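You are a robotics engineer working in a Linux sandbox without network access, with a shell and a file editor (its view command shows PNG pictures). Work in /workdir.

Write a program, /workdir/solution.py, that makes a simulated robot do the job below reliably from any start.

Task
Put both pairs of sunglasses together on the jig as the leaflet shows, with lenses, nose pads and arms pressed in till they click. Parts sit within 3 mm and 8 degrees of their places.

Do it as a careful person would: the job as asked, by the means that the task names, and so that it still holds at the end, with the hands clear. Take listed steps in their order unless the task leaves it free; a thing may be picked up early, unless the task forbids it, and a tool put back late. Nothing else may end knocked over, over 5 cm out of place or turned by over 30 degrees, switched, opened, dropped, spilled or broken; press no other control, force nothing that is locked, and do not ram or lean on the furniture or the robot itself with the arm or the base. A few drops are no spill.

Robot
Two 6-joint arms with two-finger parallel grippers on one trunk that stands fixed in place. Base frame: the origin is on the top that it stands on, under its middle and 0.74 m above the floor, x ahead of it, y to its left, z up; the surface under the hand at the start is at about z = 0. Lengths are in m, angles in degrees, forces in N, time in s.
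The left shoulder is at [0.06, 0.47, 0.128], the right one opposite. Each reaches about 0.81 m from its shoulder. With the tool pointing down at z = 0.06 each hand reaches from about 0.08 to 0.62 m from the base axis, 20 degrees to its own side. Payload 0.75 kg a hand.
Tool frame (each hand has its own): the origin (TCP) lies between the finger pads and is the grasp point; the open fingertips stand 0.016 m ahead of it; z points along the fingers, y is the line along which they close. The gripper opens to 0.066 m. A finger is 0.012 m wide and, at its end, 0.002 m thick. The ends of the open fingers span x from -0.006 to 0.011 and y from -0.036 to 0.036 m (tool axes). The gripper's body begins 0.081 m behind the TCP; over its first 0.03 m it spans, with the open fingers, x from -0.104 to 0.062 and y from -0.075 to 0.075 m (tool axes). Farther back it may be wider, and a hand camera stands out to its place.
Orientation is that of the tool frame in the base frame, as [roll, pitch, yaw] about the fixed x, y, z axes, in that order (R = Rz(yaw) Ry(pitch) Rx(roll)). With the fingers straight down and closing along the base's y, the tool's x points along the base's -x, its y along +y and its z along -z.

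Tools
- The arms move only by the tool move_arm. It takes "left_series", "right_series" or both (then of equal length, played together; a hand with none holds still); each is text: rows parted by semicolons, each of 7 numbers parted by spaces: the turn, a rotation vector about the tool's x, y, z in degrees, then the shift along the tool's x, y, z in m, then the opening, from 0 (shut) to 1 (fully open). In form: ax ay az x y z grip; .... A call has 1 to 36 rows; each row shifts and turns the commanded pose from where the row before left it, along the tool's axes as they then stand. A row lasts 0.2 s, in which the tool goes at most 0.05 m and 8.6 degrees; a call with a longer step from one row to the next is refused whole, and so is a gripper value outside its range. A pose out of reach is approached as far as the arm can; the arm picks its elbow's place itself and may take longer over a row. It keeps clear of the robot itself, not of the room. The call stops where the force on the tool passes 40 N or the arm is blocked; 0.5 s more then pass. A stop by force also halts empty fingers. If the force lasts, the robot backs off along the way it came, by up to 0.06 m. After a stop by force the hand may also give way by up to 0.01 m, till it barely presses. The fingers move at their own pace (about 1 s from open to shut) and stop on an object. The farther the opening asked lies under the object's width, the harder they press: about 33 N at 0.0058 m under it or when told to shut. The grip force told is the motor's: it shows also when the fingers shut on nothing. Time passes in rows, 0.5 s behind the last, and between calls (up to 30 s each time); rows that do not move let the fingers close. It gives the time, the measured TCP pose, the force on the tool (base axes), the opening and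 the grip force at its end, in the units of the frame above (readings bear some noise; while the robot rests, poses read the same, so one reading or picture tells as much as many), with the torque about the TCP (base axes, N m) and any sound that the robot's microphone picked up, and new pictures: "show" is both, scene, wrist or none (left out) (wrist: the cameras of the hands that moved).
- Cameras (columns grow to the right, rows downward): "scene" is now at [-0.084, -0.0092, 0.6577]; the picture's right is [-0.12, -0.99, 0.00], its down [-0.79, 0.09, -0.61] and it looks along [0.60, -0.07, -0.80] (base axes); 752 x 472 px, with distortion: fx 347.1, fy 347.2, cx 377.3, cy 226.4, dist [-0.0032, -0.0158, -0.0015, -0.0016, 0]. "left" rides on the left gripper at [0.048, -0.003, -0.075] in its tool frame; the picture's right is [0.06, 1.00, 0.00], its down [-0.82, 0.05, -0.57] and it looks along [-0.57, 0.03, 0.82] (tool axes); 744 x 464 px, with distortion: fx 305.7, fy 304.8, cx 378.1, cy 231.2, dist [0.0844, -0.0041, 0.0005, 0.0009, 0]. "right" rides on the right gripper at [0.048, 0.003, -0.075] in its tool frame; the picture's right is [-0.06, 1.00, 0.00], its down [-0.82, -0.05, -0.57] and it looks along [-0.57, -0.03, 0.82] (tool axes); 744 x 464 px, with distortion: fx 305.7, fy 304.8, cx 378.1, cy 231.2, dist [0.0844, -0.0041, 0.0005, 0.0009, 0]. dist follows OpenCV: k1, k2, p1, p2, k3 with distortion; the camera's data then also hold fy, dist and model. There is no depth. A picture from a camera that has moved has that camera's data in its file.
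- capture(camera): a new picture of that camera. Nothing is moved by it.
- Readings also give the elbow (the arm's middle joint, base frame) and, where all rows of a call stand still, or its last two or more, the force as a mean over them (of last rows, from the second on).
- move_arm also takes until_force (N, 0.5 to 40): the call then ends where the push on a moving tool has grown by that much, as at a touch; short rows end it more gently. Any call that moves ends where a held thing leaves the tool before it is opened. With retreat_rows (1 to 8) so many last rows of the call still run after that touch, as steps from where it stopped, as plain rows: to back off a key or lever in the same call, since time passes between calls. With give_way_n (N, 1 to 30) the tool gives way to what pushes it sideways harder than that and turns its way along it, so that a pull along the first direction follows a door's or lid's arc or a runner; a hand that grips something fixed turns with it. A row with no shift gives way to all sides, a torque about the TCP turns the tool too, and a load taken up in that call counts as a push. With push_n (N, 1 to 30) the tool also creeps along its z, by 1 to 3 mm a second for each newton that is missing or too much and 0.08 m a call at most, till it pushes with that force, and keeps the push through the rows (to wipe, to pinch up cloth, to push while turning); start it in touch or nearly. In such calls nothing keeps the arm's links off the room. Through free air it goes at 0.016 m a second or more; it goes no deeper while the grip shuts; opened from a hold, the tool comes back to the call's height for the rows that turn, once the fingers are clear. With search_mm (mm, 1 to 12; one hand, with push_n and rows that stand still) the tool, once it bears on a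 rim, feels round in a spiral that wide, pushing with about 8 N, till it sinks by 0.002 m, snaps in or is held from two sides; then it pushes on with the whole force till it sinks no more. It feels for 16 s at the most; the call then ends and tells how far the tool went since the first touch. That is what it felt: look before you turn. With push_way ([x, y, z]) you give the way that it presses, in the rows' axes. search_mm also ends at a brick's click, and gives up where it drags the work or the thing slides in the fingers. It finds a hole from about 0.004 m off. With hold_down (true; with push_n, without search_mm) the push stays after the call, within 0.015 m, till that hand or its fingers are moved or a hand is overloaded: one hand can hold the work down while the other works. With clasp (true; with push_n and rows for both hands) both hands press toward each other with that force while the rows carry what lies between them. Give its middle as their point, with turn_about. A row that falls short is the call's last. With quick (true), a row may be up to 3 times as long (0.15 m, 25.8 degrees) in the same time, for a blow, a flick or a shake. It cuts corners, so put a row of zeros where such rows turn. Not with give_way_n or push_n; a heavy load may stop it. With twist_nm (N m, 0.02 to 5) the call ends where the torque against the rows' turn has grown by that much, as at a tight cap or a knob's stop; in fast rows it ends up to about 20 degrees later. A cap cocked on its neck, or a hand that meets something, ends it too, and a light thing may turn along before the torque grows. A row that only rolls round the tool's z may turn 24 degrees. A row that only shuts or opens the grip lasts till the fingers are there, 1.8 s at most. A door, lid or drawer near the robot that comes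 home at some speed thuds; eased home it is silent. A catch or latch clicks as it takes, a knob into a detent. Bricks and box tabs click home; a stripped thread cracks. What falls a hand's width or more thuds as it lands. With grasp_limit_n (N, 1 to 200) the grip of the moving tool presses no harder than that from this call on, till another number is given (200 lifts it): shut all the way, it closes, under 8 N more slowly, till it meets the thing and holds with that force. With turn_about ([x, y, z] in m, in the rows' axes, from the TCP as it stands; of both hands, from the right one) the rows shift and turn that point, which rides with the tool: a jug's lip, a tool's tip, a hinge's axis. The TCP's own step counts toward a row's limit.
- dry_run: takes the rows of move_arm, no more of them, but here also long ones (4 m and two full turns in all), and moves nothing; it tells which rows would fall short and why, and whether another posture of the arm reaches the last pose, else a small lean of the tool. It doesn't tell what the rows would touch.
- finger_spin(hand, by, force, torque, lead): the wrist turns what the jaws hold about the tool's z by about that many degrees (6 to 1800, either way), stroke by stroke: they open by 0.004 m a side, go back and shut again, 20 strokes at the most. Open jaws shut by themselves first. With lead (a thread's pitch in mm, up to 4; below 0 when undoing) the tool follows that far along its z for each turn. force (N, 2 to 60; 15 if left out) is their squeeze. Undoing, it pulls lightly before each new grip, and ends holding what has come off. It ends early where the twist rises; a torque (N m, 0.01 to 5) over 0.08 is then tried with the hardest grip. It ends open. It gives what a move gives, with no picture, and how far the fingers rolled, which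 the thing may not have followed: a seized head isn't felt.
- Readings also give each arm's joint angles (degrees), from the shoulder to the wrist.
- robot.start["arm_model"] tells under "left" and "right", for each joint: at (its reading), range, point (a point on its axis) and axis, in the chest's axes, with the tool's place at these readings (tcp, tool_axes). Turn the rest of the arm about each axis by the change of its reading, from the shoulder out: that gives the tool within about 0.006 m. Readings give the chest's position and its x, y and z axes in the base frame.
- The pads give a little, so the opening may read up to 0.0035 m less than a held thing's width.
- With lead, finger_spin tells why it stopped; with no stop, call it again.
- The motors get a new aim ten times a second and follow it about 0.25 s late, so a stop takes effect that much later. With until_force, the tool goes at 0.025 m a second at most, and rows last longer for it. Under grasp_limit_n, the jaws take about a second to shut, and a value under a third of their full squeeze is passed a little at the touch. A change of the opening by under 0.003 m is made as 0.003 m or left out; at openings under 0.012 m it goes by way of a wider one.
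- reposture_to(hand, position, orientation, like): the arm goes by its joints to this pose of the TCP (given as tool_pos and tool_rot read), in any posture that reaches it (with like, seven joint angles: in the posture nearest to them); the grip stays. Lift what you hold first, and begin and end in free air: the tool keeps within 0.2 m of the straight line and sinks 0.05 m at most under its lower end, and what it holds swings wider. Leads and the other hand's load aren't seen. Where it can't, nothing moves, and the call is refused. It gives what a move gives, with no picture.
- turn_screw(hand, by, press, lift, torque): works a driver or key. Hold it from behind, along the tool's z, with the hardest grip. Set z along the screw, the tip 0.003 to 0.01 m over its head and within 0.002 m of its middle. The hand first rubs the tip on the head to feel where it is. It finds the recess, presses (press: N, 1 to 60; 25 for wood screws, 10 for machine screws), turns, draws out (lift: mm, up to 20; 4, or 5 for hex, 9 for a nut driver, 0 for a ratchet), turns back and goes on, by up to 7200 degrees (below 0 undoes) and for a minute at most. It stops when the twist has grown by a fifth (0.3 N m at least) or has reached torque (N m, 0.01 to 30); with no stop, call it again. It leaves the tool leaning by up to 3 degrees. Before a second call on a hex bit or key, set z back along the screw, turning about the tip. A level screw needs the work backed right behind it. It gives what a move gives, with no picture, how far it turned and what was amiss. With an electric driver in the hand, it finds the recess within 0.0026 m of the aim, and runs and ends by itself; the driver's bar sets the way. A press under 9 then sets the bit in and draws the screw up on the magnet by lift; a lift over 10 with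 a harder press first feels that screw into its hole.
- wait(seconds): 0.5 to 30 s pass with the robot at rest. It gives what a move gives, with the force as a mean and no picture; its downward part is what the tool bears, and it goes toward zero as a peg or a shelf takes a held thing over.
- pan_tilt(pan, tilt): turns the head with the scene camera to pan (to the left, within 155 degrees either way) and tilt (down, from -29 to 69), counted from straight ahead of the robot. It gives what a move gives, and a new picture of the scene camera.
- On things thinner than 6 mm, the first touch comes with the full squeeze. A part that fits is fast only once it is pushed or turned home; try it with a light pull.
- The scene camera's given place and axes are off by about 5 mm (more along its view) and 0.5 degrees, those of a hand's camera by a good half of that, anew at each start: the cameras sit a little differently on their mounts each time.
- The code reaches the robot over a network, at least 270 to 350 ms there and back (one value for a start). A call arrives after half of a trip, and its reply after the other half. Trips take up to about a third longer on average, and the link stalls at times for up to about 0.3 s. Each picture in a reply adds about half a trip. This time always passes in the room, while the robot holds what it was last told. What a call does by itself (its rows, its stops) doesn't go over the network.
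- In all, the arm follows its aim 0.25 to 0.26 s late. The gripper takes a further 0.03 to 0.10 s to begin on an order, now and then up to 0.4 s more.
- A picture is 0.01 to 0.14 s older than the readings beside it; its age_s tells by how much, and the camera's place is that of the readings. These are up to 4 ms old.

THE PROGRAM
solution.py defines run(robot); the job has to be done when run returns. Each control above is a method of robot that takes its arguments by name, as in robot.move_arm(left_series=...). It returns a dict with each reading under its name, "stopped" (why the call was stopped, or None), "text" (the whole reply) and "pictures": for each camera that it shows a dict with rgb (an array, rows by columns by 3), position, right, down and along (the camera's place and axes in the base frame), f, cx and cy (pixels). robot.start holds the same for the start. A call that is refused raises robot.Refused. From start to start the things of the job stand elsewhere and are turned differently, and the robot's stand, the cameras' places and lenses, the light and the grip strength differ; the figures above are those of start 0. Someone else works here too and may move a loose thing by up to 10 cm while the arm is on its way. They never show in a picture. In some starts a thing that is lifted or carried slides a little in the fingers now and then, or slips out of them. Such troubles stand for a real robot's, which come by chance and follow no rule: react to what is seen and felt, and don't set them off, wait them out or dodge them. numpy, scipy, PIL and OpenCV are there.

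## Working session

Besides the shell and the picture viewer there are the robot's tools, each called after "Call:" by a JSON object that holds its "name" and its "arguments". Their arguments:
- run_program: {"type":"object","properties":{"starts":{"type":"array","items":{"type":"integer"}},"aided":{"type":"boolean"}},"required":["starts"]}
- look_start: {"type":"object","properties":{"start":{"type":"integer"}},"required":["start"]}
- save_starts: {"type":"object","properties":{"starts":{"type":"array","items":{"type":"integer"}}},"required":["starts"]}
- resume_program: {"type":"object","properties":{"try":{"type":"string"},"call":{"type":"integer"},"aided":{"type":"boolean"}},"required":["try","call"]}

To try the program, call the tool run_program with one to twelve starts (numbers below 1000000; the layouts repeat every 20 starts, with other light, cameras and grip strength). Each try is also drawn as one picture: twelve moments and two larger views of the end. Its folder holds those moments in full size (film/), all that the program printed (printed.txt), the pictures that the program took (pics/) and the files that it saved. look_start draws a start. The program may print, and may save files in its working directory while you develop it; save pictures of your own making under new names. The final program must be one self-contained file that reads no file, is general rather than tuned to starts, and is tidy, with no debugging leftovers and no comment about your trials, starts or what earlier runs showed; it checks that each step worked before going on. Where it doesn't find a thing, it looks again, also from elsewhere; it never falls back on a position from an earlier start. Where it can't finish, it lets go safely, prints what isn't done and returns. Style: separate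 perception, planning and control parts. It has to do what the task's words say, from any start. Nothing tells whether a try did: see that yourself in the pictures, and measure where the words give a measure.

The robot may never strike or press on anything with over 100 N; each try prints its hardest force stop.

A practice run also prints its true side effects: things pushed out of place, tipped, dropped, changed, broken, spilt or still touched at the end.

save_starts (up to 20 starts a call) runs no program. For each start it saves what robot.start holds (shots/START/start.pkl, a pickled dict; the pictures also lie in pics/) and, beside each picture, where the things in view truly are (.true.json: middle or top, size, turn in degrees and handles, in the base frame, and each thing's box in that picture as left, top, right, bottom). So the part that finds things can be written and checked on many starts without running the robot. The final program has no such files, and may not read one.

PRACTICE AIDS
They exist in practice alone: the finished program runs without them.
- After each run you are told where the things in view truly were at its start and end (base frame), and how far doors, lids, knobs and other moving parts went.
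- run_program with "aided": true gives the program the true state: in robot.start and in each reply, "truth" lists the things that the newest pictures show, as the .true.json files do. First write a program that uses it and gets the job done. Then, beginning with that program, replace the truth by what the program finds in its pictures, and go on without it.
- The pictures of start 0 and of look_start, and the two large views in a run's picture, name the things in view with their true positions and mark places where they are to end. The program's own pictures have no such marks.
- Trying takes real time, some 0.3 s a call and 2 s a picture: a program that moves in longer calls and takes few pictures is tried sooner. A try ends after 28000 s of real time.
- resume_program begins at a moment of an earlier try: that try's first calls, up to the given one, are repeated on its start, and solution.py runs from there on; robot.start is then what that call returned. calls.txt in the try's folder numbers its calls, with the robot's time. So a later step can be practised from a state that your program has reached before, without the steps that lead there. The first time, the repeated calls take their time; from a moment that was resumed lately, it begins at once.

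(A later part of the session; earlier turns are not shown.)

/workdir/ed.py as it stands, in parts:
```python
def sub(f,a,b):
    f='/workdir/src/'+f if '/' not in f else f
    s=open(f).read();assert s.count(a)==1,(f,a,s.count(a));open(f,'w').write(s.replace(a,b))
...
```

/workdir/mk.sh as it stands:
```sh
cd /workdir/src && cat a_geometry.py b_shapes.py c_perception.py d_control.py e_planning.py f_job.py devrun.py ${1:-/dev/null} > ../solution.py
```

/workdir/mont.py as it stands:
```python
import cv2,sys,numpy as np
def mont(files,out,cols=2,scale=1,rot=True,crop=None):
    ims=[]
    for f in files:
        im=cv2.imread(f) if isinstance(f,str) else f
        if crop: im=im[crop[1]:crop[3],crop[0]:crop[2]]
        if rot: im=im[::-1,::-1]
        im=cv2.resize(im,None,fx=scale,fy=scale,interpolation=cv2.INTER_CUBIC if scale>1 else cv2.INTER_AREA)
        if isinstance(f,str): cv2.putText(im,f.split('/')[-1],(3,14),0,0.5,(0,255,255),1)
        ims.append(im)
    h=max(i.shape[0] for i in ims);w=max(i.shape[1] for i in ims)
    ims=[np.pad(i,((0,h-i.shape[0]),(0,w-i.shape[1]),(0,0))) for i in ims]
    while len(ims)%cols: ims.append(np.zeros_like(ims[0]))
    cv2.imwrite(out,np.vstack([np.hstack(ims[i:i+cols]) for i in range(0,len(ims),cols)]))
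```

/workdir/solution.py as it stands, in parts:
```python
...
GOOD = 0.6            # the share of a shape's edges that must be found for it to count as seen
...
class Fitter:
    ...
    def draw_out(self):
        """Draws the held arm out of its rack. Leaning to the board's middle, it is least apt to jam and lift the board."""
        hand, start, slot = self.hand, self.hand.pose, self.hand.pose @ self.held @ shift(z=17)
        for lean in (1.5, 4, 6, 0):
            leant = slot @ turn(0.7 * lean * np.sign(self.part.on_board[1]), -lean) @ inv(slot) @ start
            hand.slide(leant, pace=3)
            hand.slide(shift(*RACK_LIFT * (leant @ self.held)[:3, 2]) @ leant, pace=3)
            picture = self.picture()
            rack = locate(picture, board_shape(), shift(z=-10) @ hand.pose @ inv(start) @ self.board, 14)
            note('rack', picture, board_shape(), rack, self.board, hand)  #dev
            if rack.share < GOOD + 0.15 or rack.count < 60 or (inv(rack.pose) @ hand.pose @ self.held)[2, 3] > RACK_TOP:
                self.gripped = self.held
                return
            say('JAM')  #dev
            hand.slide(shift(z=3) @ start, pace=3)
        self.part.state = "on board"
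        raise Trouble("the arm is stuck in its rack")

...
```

```bash
cd /workdir && cat src/e_planning.py
```

```text
# ======================================================================================================
# Planning: the parts and their order, how to hold each, and ways round what stands up
# ======================================================================================================

VIEW = 70.0           # how far back along the fingers the hand first looks at its goal
DECK = 60.0           # all but the arms lies under this height
STEADY = 65.0         # above this height an arm that leans a little is too far off to go by
RACK_LIFT = 50.0      # how far an arm is drawn up out of its rack
RACK_LEAN = -0.9      # how the arms lean in their rack
ROOM = 16.0           # the room that is worth seeking round the hand near a goal that it has seen
BLIND = 28.0          # and the room that it needs till then
LEAST_MERIT = -12.0   # a grasp with less has no room for the fingers


@dataclasses.dataclass(eq=False)
class Kind:
    """A kind of part: its shape, and the ways to hold it."""

    name: str
    shape: Shape
    width: float            # between the fingers
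    opening: int            # how far they open to take it
    release: int            # and at least to leave it
    play: tuple             # how far it may move, in its own axes, as it is gripped
    grasps: list
    askew: tuple = ()       # more grasps, for when it lies askew
    turns: range = range(1)
    swing: int = 24         # how far it may swing between the fingers
    gripped_at: float = 0   # how far to one side of its origin it is gripped
    flat: bool = False      # whether the fingers turn it square
    standing: tuple = ()    # the places of the arms that stand up from it


FRONT = Kind("front", front_shape(), 2 * RIM_RADIUS, 65, 62, (2, 2, 1, 2, 1, 2), gripped_at=RIM_Y,
             grasps=[tips_at(0, -side * RIM_Y, -5, side * yaw, pitch) for yaws in ((90, 70, 110, 60), (-55, -46))
                     for pitch in (-5, 5, 15, 25) for yaw in yaws for side in (-1, 1)])
LENS = Kind("lens", lens_shape(), 2 * LENS_RADIUS, 55, 53, (1, 1, 0.5, 2, 2, 0.1), turns=range(-120, 121, 15), swing=8,
            grasps=[tips_at(0, 0, -5, 0, pitch) for pitch in (-7, -12, 0)],
            askew=tuple(tips_at(0, 0, 0, 0, pitch) for pitch in (10, -22, 20, -32, 31, 42)))
PAD = Kind("nose pad", pad_shape(), 2 * PAD_HALF_WIDTH, 36, 24, (1, 0.5, 0.3, 0.5, 2, 0.5), flat=True,
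           grasps=[tips_at(0, 0, 4.5, 0, pitch) for pitch in (16, 20, 24)])
ARM = Kind("arm", arm_shape(), 2 * ARM_HALF_WIDTH, 36, 18, (0.25, 0.5, 0.3, 0.4, 1.2, 0.3), flat=True, standing=((0, 0, 0),),
           grasps=[tips_at(0, 0, height, 0, pitch) for height, pitch in ((43, 39), (43, 47), (58, 29))])


class Part:
    """One part, with its place on its board and its place on the front."""

    def __init__(self, kind, colour, on_board, on_front):
        self.kind, self.colour, self.tops = kind, colour, kind.shape.tops()
        self.on_board, self.on_front = np.array(on_board, float), np.array(on_front, float)
        self.state = "on board"             # later "held", "laid" at its place, "loose" elsewhere, "lost" or "mounted"
        self.lies = None                    # its pose when it is loose, or about where it was lost
        self.joined = False                 # whether it has come to count as a piece of the front


class Pair:
    """One pair of sunglasses: its parts in the leaflet's order, and its nest on the jig."""

    def __init__(self, colour, lens_colour, pad_colour, nest_side):
        self.name = colour
        self.nest = np.array([0, nest_side * NEST_Y, NEST_Z])
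        self.seated = False                 # whether the last look showed the front in its nest
        sides = (-nest_side, nest_side)
        self.parts = [
            Part(FRONT, colour, (-55, 0, 20), (0, 0, 0)),
            *(Part(LENS, lens_colour, (8.1, side * 50, 21.6), (0, side * RIM_Y, LEDGE)) for side in sides),
            Part(PAD, pad_colour, (13.1, 0, 19.9), (PEG_X, 0, BRIDGE_TOP)),
            *(Part(ARM, colour, (65.1, side * 35, 10), (SOCKET_X, side * SOCKET_Y, SOCKET_TOP - TENON)) for side in sides)]
        self.front = self.parts[0]

    def those(self, state, but=None):
        return [part for part in self.parts if part.state == state and part is not but and not part.joined]

    def join(self):
        """Makes one part of the front and all that is mounted on it, to be held by its inner arm if it has one."""
        arms = tuple(part.on_front for part in self.parts if part.kind is ARM and part.state == "mounted")
        kind = dataclasses.replace(FRONT, shape=self.glasses())
        if arms:
            kind = dataclasses.replace(ARM, name=kind.name, shape=kind.shape, play=kind.play, gripped_at=SOCKET_Y, standing=arms,
                                       grasps=[shift(*arms[0]) @ grasp for grasp in ARM.grasps])
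        for part in self.those("mounted", self.front):
            part.joined = True
        self.front.kind = kind

    def board(self):
        """The board's shape with what lies on it."""
        shape = board_shape()
        for part in self.those("on board"):
            shape.add(part.kind.shape, part.on_board, STEADY)
        return shape

    def glasses(self):
        """The shape of what is put together so far. A part that is only laid, or a loose front, just hides its place."""
        shape = Shape()
        for part in self.those("mounted"):
            shape.add(part.kind.shape, part.on_front, STEADY)
        for part in self.those("laid") + [self.front] * (self.front.state == "loose"):
            shape.behind(part.kind.shape, part.on_front)
        return shape


def loaded_jig(pairs):
    shape = jig_shape()
    for pair in pairs:
        shape.add(pair.glasses(), pair.nest)
    return shape


def bare_jig(pairs):
    shape = jig_shape()
    for pair in pairs:
        shape.behind(pair.glasses(), pair.nest)
    return shape


def arms_of(part, where):
    """Points on the arms that stand up from a part with this pose."""
    return [apply(where @ shift(*place), ARM.shape.points[::4]) for place in part.kind.standing]


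def standing_arms(pair, board, pairs, jig, but=None):
    """Points on the arms that stand in this pair's board, on the jig or loose."""
    things = [(part, board @ shift(*part.on_board)) for part in pair.those("on board", but)]
    things += [(part, part.lies) for other in pairs for part in other.those("loose", but)]
    things += [(other.front, other.front.lies) for other in pairs if other.front.state == "lost"]
    things += [(part, jig @ shift(*other.nest + part.on_front))
               for other in pairs for state in ("laid", "mounted") for part in other.those(state, but)]
    return np.vstack([points for thing in things for points in arms_of(*thing)] + [1e4 * UP])


def room(tool, boxes, obstacles):
    """How near the hand comes to any of these points."""
    points = apply(inv(tool), obstacles)[:, None]
    return np.linalg.norm(np.maximum(0, np.maximum(boxes[:, ::2] - points, points - boxes[:, 1::2])), axis=2).min()


def standoffs(tool, least, boxes, obstacles):
    """How far back along the fingers the hand may stop for its first look at a goal: the roomiest and nearest first."""
    ways = least + np.arange(0, 121, 20)
    return sorted(ways, key=lambda way: way / 40 - min(room(backed(tool, way), boxes, obstacles), BLIND))


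def merit(tool, opening, linkage, obstacles):
    """How well the hand can come to a goal: by the room round it and by the slack in its joints."""
    tools = [backed(tool, way) for way in (0, VIEW / 2, VIEW, 1.7 * VIEW)]
    rooms = [room(tool, hand_boxes(opening), obstacles) for tool in tools]
    slack = min(linkage.slack(tool) for tool in tools[:3:2])
    return min(*rooms, ROOM) - 3 * max(5 - min(rooms), 0) + min(rooms[2] - BLIND, 0) / 4 - 2 * max(14 - slack, 0)


def inward(part):
    """The turn of a lens that has the hand's camera look toward the bridge."""
    return -90 * np.sign(part.on_front[1]) * (part.kind is LENS)


def plan_turns(part, grasp, target, linkage, obstacles):
    """The turns that a part can be laid down with, the best first: each with its merit. Only a lens has a choice."""
    kind = part.kind
    angles = [angle for angle in kind.turns if kind is not LENS or abs(angle) >= 60]
    merits = [merit(target @ turn(z=angle) @ grasp, kind.release, linkage, obstacles) - abs(angle - inward(part)) / 30
              for angle in angles]
    return [(worth, turn(z=angle)) for worth, angle in sorted(zip(merits, angles), reverse=True)]


def plan_grasps(part, source, target, linkage, round_source, round_target):
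    """The ways to take a part, the best first: the merit, the grasp, and the turns where it is taken and laid."""
    kind, plans = part.kind, []
    askew = list(kind.askew) if part.state == "loose" else []
    free = kind.width / 2 * np.sin(np.radians(tilt(source)))        # the room under the middle of a part that leans
    for rank, grasp in enumerate(kind.grasps + askew):
        if part.state == "loose":           # the fingertips must stay above what it lies on
            grasp = shift(z=max(0.3 - apply(grasp, TIPS)[2], 0)) @ grasp
        laying, laid = plan_turns(part, grasp, target, linkage, round_target)[0]
        for taken in kind.turns:
            tool = source @ turn(z=taken) @ grasp
            dip = max(abs(tool[2, :3] @ (TIP_NEAR - TIP_FAR)) / 2 - free, 0) if askew else 0
            taking = merit(tool, kind.opening, linkage, round_source) - abs(taken + inward(part)) / 30
            taking -= 30 * abs(tool[2, 1]) + 4 * dip
            worth = min(taking, laying) + 0.2 * max(taking, laying) - 5 * rank / len(kind.grasps + askew)
            plans.append((worth, (grasp, turn(z=taken), laid)))
    return sorted(plans, key=lambda plan: -plan[0])


def plan_release(tool, obstacles):
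    """The opening that leaves the most room both round a standing arm and beside the fingers, as they draw back."""
    def spare(opening):
        return min((opening - ARM.width) / 2, *(room(backed(tool, way), finger_boxes(opening), obstacles) for way in range(0, 81, 20)))
    return max(range(ARM.release, 45, 4), key=spare)


def by_merit(plans):
    """Plans that leave room for the fingers, each with a margin to the robot's own body, the best first."""
    options = itertools.product([plan for plan in plans if plan[0] > LEAST_MERIT][:40], (20, 10, 0))
    return [(plan, margin) for (_, plan), margin in sorted(options, key=lambda option: -option[0][0] - option[1] / 4)]


def pinched(held, kind):
    """A part's pose in the tool frame once the fingers have centred it and turned it square to their pads."""
    if kind.flat:
        held = shift(*TIPS) @ turn(*np.degrees(np.cross(held[:3, 1], [0, np.sign(held[1, 1]), 0]))) @ shift(*-TIPS) @ held
    middle = apply(held, [0, np.sign(apply(inv(held), TIPS)[1]) * kind.gripped_at, 0])
    return shift(y=-middle[1]) @ held


def slidable(off):
    """Whether a lens with this pose relative to its place lies on that rim, so that it can be slid in."""
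    return np.linalg.norm(off[:2, 3]) < 22 and tilt(off) < 12 and off[2, 3] < 9


def plan_ways(start, goal, boxes, linkage, obstacles, detours):
    """Ways that keep clear, the lowest first: back along the fingers, across (round the near side if need be) and in.

    The way across may begin nearer to the robot, by any of the detours.
    """
    def raised(tool, backs=(0,)):
        lowest = apply(tool, boxes[:, [[x, y, z] for x in (0, 1) for y in (2, 3) for z in (4, 5)]])[..., 2].min()
        tools = [(lift + back / 3, shift(-back) @ backed(tool, max(DECK + lift - lowest, 0) / -tool[2, 2]))
                 for lift in (0, 30, 70, 110, 150) for back in backs]
        return [(cost, tool, linkage.slack(tool)) for cost, tool in tools]

    def keeps_clear(corners, care):
        """The room that is needed grows as the hand leaves the place that it has seen."""
        gone = 0.0
        for leg, (a, b) in enumerate(zip(corners, corners[1:])):
            way = gap(a, b)
            length = np.linalg.norm(way[:3]) + 2 * np.linalg.norm(way[3:])
            for share in np.linspace(0, 1, int(length / 12) + 2):
                needed = min(max(first_room + 0.15 * (gone + share * length), 8 * np.sign(leg)), last_room)
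                if room(moved(a, share * way), boxes, obstacles) < care * needed - 1.5:
                    return False
            gone += length
        return True

    first_room, last_room = min(room(start, boxes, obstacles) - 4, 8), min(room(goal, boxes, obstacles), BLIND + 4)
    start_slack = linkage.slack(start)
    options = sorted(itertools.product(raised(start, detours), raised(goal), (0, 60, 120), (0.5, 0.15, 0.85)),
                     key=lambda way: way[0][0] + way[1][0] + way[2] + 200 * abs(way[3] - 0.5))
    for care in (1.0, 0.7, 0.4):
        for (_, first, first_slack), (_, last, last_slack), back, turned in options:
            x, y = (first[:2, 3] + last[:2, 3]) / 2
            middle = shift(x - back, y, max(first[2, 3], last[2, 3]))
            middle = middle @ fingers_down(facing(first) + turned * (facing(last) - facing(first)),
                                           -np.degrees(np.arcsin((first[2, 0] + last[2, 0]) / 2)))
            corners = [start, first, middle, last, goal]
            roomy = first_slack > min(20 * care - 14, start_slack - 1) and last_slack > 20 * care - 14
            if roomy and keeps_clear(corners, care) and linkage.slack(middle) > 5:
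                if care < 1: say('   way', care)  #dev
                yield [corner for corner, before in zip(corners[1:], corners) if not np.allclose(corner, before)]
```

View /workdir/pics/a.png

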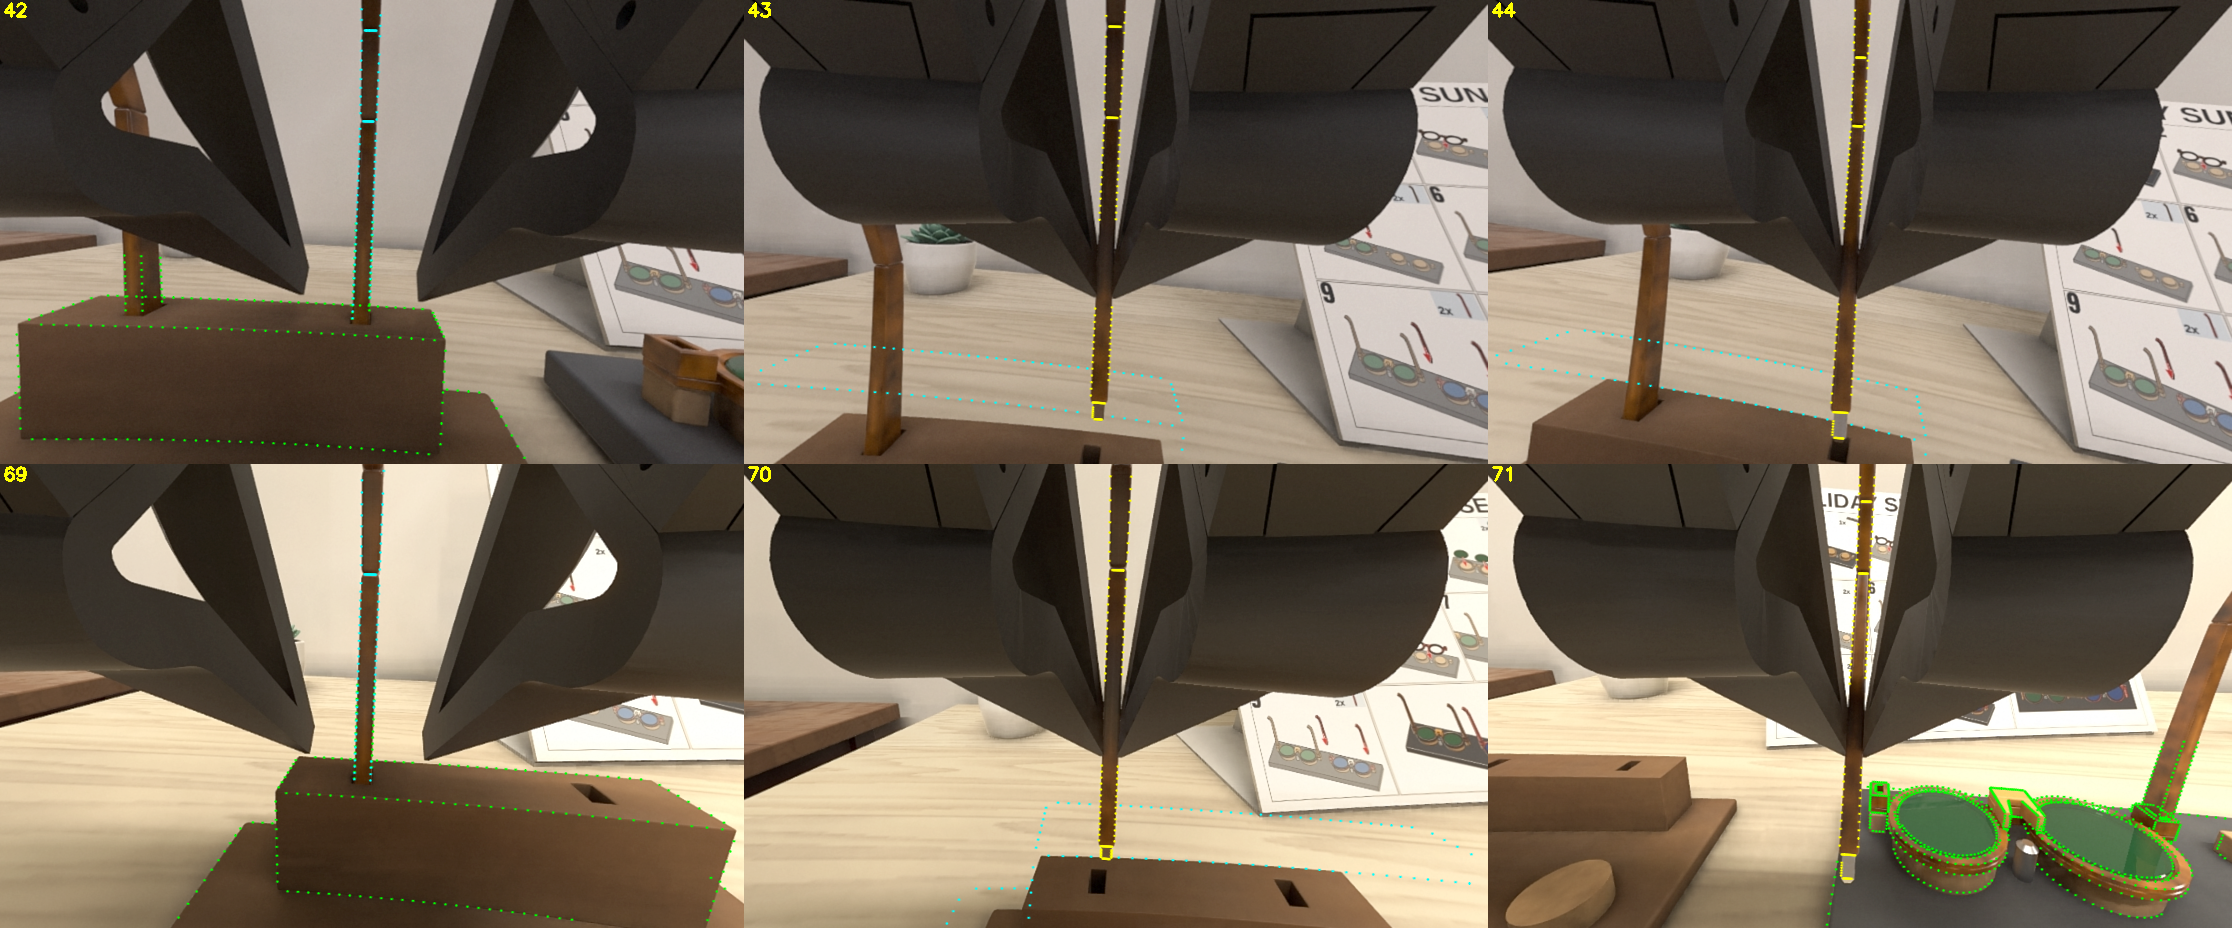

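```bash
cd /workdir && grep -c JAM runs/*/dev.txt | grep -v ":0"; cat off.py; cat rep.py; cat sec.sh
```

```text
runs/055_start200/dev.txt:1
runs/055_start204/dev.txt:1
for _f in ['a_geometry','b_shapes','c_perception','dev']: exec(open(f'/workdir/src/{_f}.py').read())
import time,glob,sys,os
from mont import mont
def pk(f):
    d,w=pickle.load(open(f,'rb'));p=Picture.__new__(Picture);p.__dict__.update(d)
    p.smooth=cv2.GaussianBlur(p.rgb.astype(np.float32),(0,0),0.7);p.size=np.array(p.rgb.shape[1::-1]);p.directions=edge_directions(p.smooth)
    return p,w
def logof(run):
    d=glob.glob(f'/workdir/runs/{run}*')[0];L=[]
    with open(d+'/log.pkl','rb') as f:
        while 1:
            try: L.append(pickle.load(f))
            except EOFError: break
    kf=d+'/keys.pkl'
    if not os.path.exists(kf): pickle.dump({int(cv2.imread(f)[::7,::7].astype(int).sum()):f for f in glob.glob(d+'/pics/*.png')},open(kf,'wb'))
    K=pickle.load(open(kf,'rb'))
    for e in L: e['file']=K.get(e['key']);s=Shape();s.__dict__.update(e['shape']);e['shape']=s
    return L
def picof(e):
    p=load(e['file']);p.pose=e['cam'];p.blinds=list(e['blinds']);return p
def show(run,ns,out='pics/a.png',cols=3,k=1,crop=None,gamma=.8,dots=True):
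    L=logof(run);ims=[]
    for n in ns:
        es=[e for e in L if e['n']==n];p=picof(es[0]);im=cv2.resize((255*(p.rgb[...,::-1]/255.)**gamma).astype(np.uint8),None,fx=k,fy=k,interpolation=cv2.INTER_CUBIC)
        for e in es*dots:
            p.blinds=e['blinds'];c=inv(p.pose)@e['pose'];P,T=visible(p,e['shape'],c)
            col={'board':(0,255,0),'jig':(0,255,0),'held':(0,255,255),'placed':(255,0,255)}.get(e['name'],(255,255,0))
            for u in p.pixels(apply(c,P)): cv2.circle(im,tuple(int(v) for v in np.round(((u+.5)*k-.5)*16)),10,col,-1,cv2.LINE_AA,4)
        im=im[::-1,::-1]
        if crop: im=im[int(crop[1]*k):int(crop[3]*k),int(crop[0]*k):int(crop[2]*k)]
        im=np.ascontiguousarray(im);cv2.putText(im,str(n),(3,16),0,.6,(0,255,255),2);ims.append(im)
    mont(ims,out,cols,1,False)

def traceof(run):
    d=glob.glob(f'/workdir/runs/{run}*')[0];L=[]
    with open(d+'/trace.pkl','rb') as f:
        while 1:
            try: L.append(pickle.load(f))
            except EOFError: break
    return L

def hitmap(run,n,name='jig',idx=0,k=1,gamma=.6):
    L=logof(run);e=[e for e in L if e['n']==n and e['name']==name][idx];p=picof(e);c=inv(p.pose)@e['pose']
    P,T=visible(p,e['shape'],c);px,nr=edge_pixels(p,P,T,c);o,w=nearest_edges(p,px,nr,2)
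    im=cv2.resize((255*(p.rgb[...,::-1]/255.)**gamma).astype(np.uint8),None,fx=k,fy=k,interpolation=cv2.INTER_CUBIC)
    for u,oo,ww in zip(px,o,w):
        col=(255,128,0) if ww==0 else (0,255,0) if abs(oo)<.9 else (0,0,255)
        cv2.circle(im,tuple(int(v) for v in np.round(((u+.5)*k-.5)*16)),14,col,-1,cv2.LINE_AA,4)
    im=np.ascontiguousarray(im[::-1,::-1]);cv2.putText(im,'%s %d'%(run,n),(3,16),0,.6,(0,255,255),2);return im
import sys,glob,re
# brief report of runs
W=int(sys.argv[2]) if len(sys.argv)>2 else 260
for d in sorted(glob.glob(f'runs/{sys.argv[1]}*')):
    T=open(d+'/dev.txt').read().split('\n');out=[];cur=None
    for l in T:
        if l.startswith('=='): w=l.split();cur=[w[1][0]+'-'+w[2]+'@'+w[-1].split('.')[0]];out.append(cur)
        elif cur is None: continue
        elif l.startswith('   off ') and 'seen' not in l: cur.append('o('+','.join('%.1f'%float(x) for x in re.findall(r'-?[\d.]+',l[7:]))+')')
        elif l.startswith('   push'): last=l.split()[1]
        elif l.startswith('!!'): cur.append('snap' if l.endswith("None ['heard: snap']") else '!'+l[3:90])
        elif l.startswith('   ->') and 'held' not in l: cur.append(l.split()[1])
        elif 'SLID' in l: 
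            v=[float(x) for x in re.findall(r'-?[\d.]+(?:e-?\d+)?',l[l.index('['):])];cur.append('S(%.1f,%.0f)'%(sum(x*x for x in v[:3])**.5,sum(x*x for x in v[3:])**.5))
        elif l[:1].isalpha(): cur.append("<"+l.split(': ')[-1][:40]+">")
        elif 'round' in l: cur.append('R')
    print(d)
    for c in out:
        t=" ".join(c)
        if not re.fullmatch(r'\S+ (S\S+ )*(o\S+ )?(laid )?(snap )?mounted',t): print("  ",t[:W])
awk -v t="$3" '/^==/{p=($NF+0>=t && $NF+0<t+1)} p' runs/$1_start$2/dev.txt
```

```bash
cd /workdir && grep -h " rack " runs/*/dev.txt | awk '{print $3,$4}' | sort -rn | head -30; echo; grep -h " rack " runs/*/dev.txt | awk '{print $4,$3}' | sort -rn | head -20; grep -h -B3 "^   grip" runs/054*/dev.txt | grep -B1 "part" | grep board | awk '{print $3,$4}' | sort -n | head
```

```text
0.77 60
0.76 67
0.76 63
0.74 86
0.74 70
0.74 61
0.73 70
0.73 64
0.73 60
0.72 84
0.72 63
0.72 62
0.71 86
0.71 63
0.70 92
0.70 85
0.70 67
0.70 67
0.70 63
0.70 61
0.69 74
0.69 71
0.69 60
0.69 60
0.69 59
0.68 59
0.67 95
0.67 58
0.67 58
0.66 90

95 0.67
93 0.58
93 0.57
92 0.70
90 0.66
90 0.65
90 0.63
89 0.61
89 0.60
89 0.59
89 0.59
89 0.58
87 0.63
87 0.60
87 0.56
87 0.55
86 0.74
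86 0.71
86 0.58
85 0.70
0.67 130
0.76 126
0.77 132
0.78 129
0.79 145
0.80 480
0.81 161
0.82 115
0.82 167
0.82 170
```

```bash
cd /workdir && cp -r src src_v12 && PYTHONPATH=/workdir python - <<'E'
from ed import *
sub('f_job','rack.share < GOOD + 0.15 or rack.count < 60 or','rack.share < GOOD + 0.2 or rack.count < 100 or')
E
cat ed.py; sh mk.sh && grep -n "rack.share" solution.py && python mock.py 3 | tail -3
```

```text
def sub(f,a,b):
    f='/workdir/src/'+f if '/' not in f else f
    s=open(f).read();assert s.count(a)==1,(f,a,s.count(a));open(f,'w').write(s.replace(a,b))
def between(f,a,b,new):
    f='/workdir/src/'+f
    s=open(f).read();i=s.index(a);j=s.index(b,i+1) if b else len(s);open(f,'w').write(s[:i]+new+s[j:])
1686:            if rack.share < GOOD + 0.15 or rack.count < 60 or (inv(rack.pose) @ hand.pose @ self.held)[2, 3] > RACK_TOP:
Both pairs are put together.
calls 443 time 863Traceback (most recent call last):
  File "<stdin>", line 2, in <module>
  File "/workdir/ed.py", line 3, in sub
    s=open(f).read();assert s.count(a)==1,(f,a,s.count(a));open(f,'w').write(s.replace(a,b))
      ~~~~^^^
FileNotFoundError: [Errno 2] No such file or directory: '/workdir/src/f_job'
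```

```bash
cd /workdir && PYTHONPATH=/workdir python - <<'E'
from ed import *
sub('f_job.py','rack.share < GOOD + 0.15 or rack.count < 60 or','rack.share < GOOD + 0.2 or rack.count < 100 or')
E
sh mk.sh && grep -n "rack.share" solution.py && python mock.py 3 | tail -3; grep -c PERTURB solution.py
```

```text
1686:            if rack.share < GOOD + 0.2 or rack.count < 100 or (inv(rack.pose) @ hand.pose @ self.held)[2, 3] > RACK_TOP:
Both pairs are put together.
calls 443 time 863
0
```

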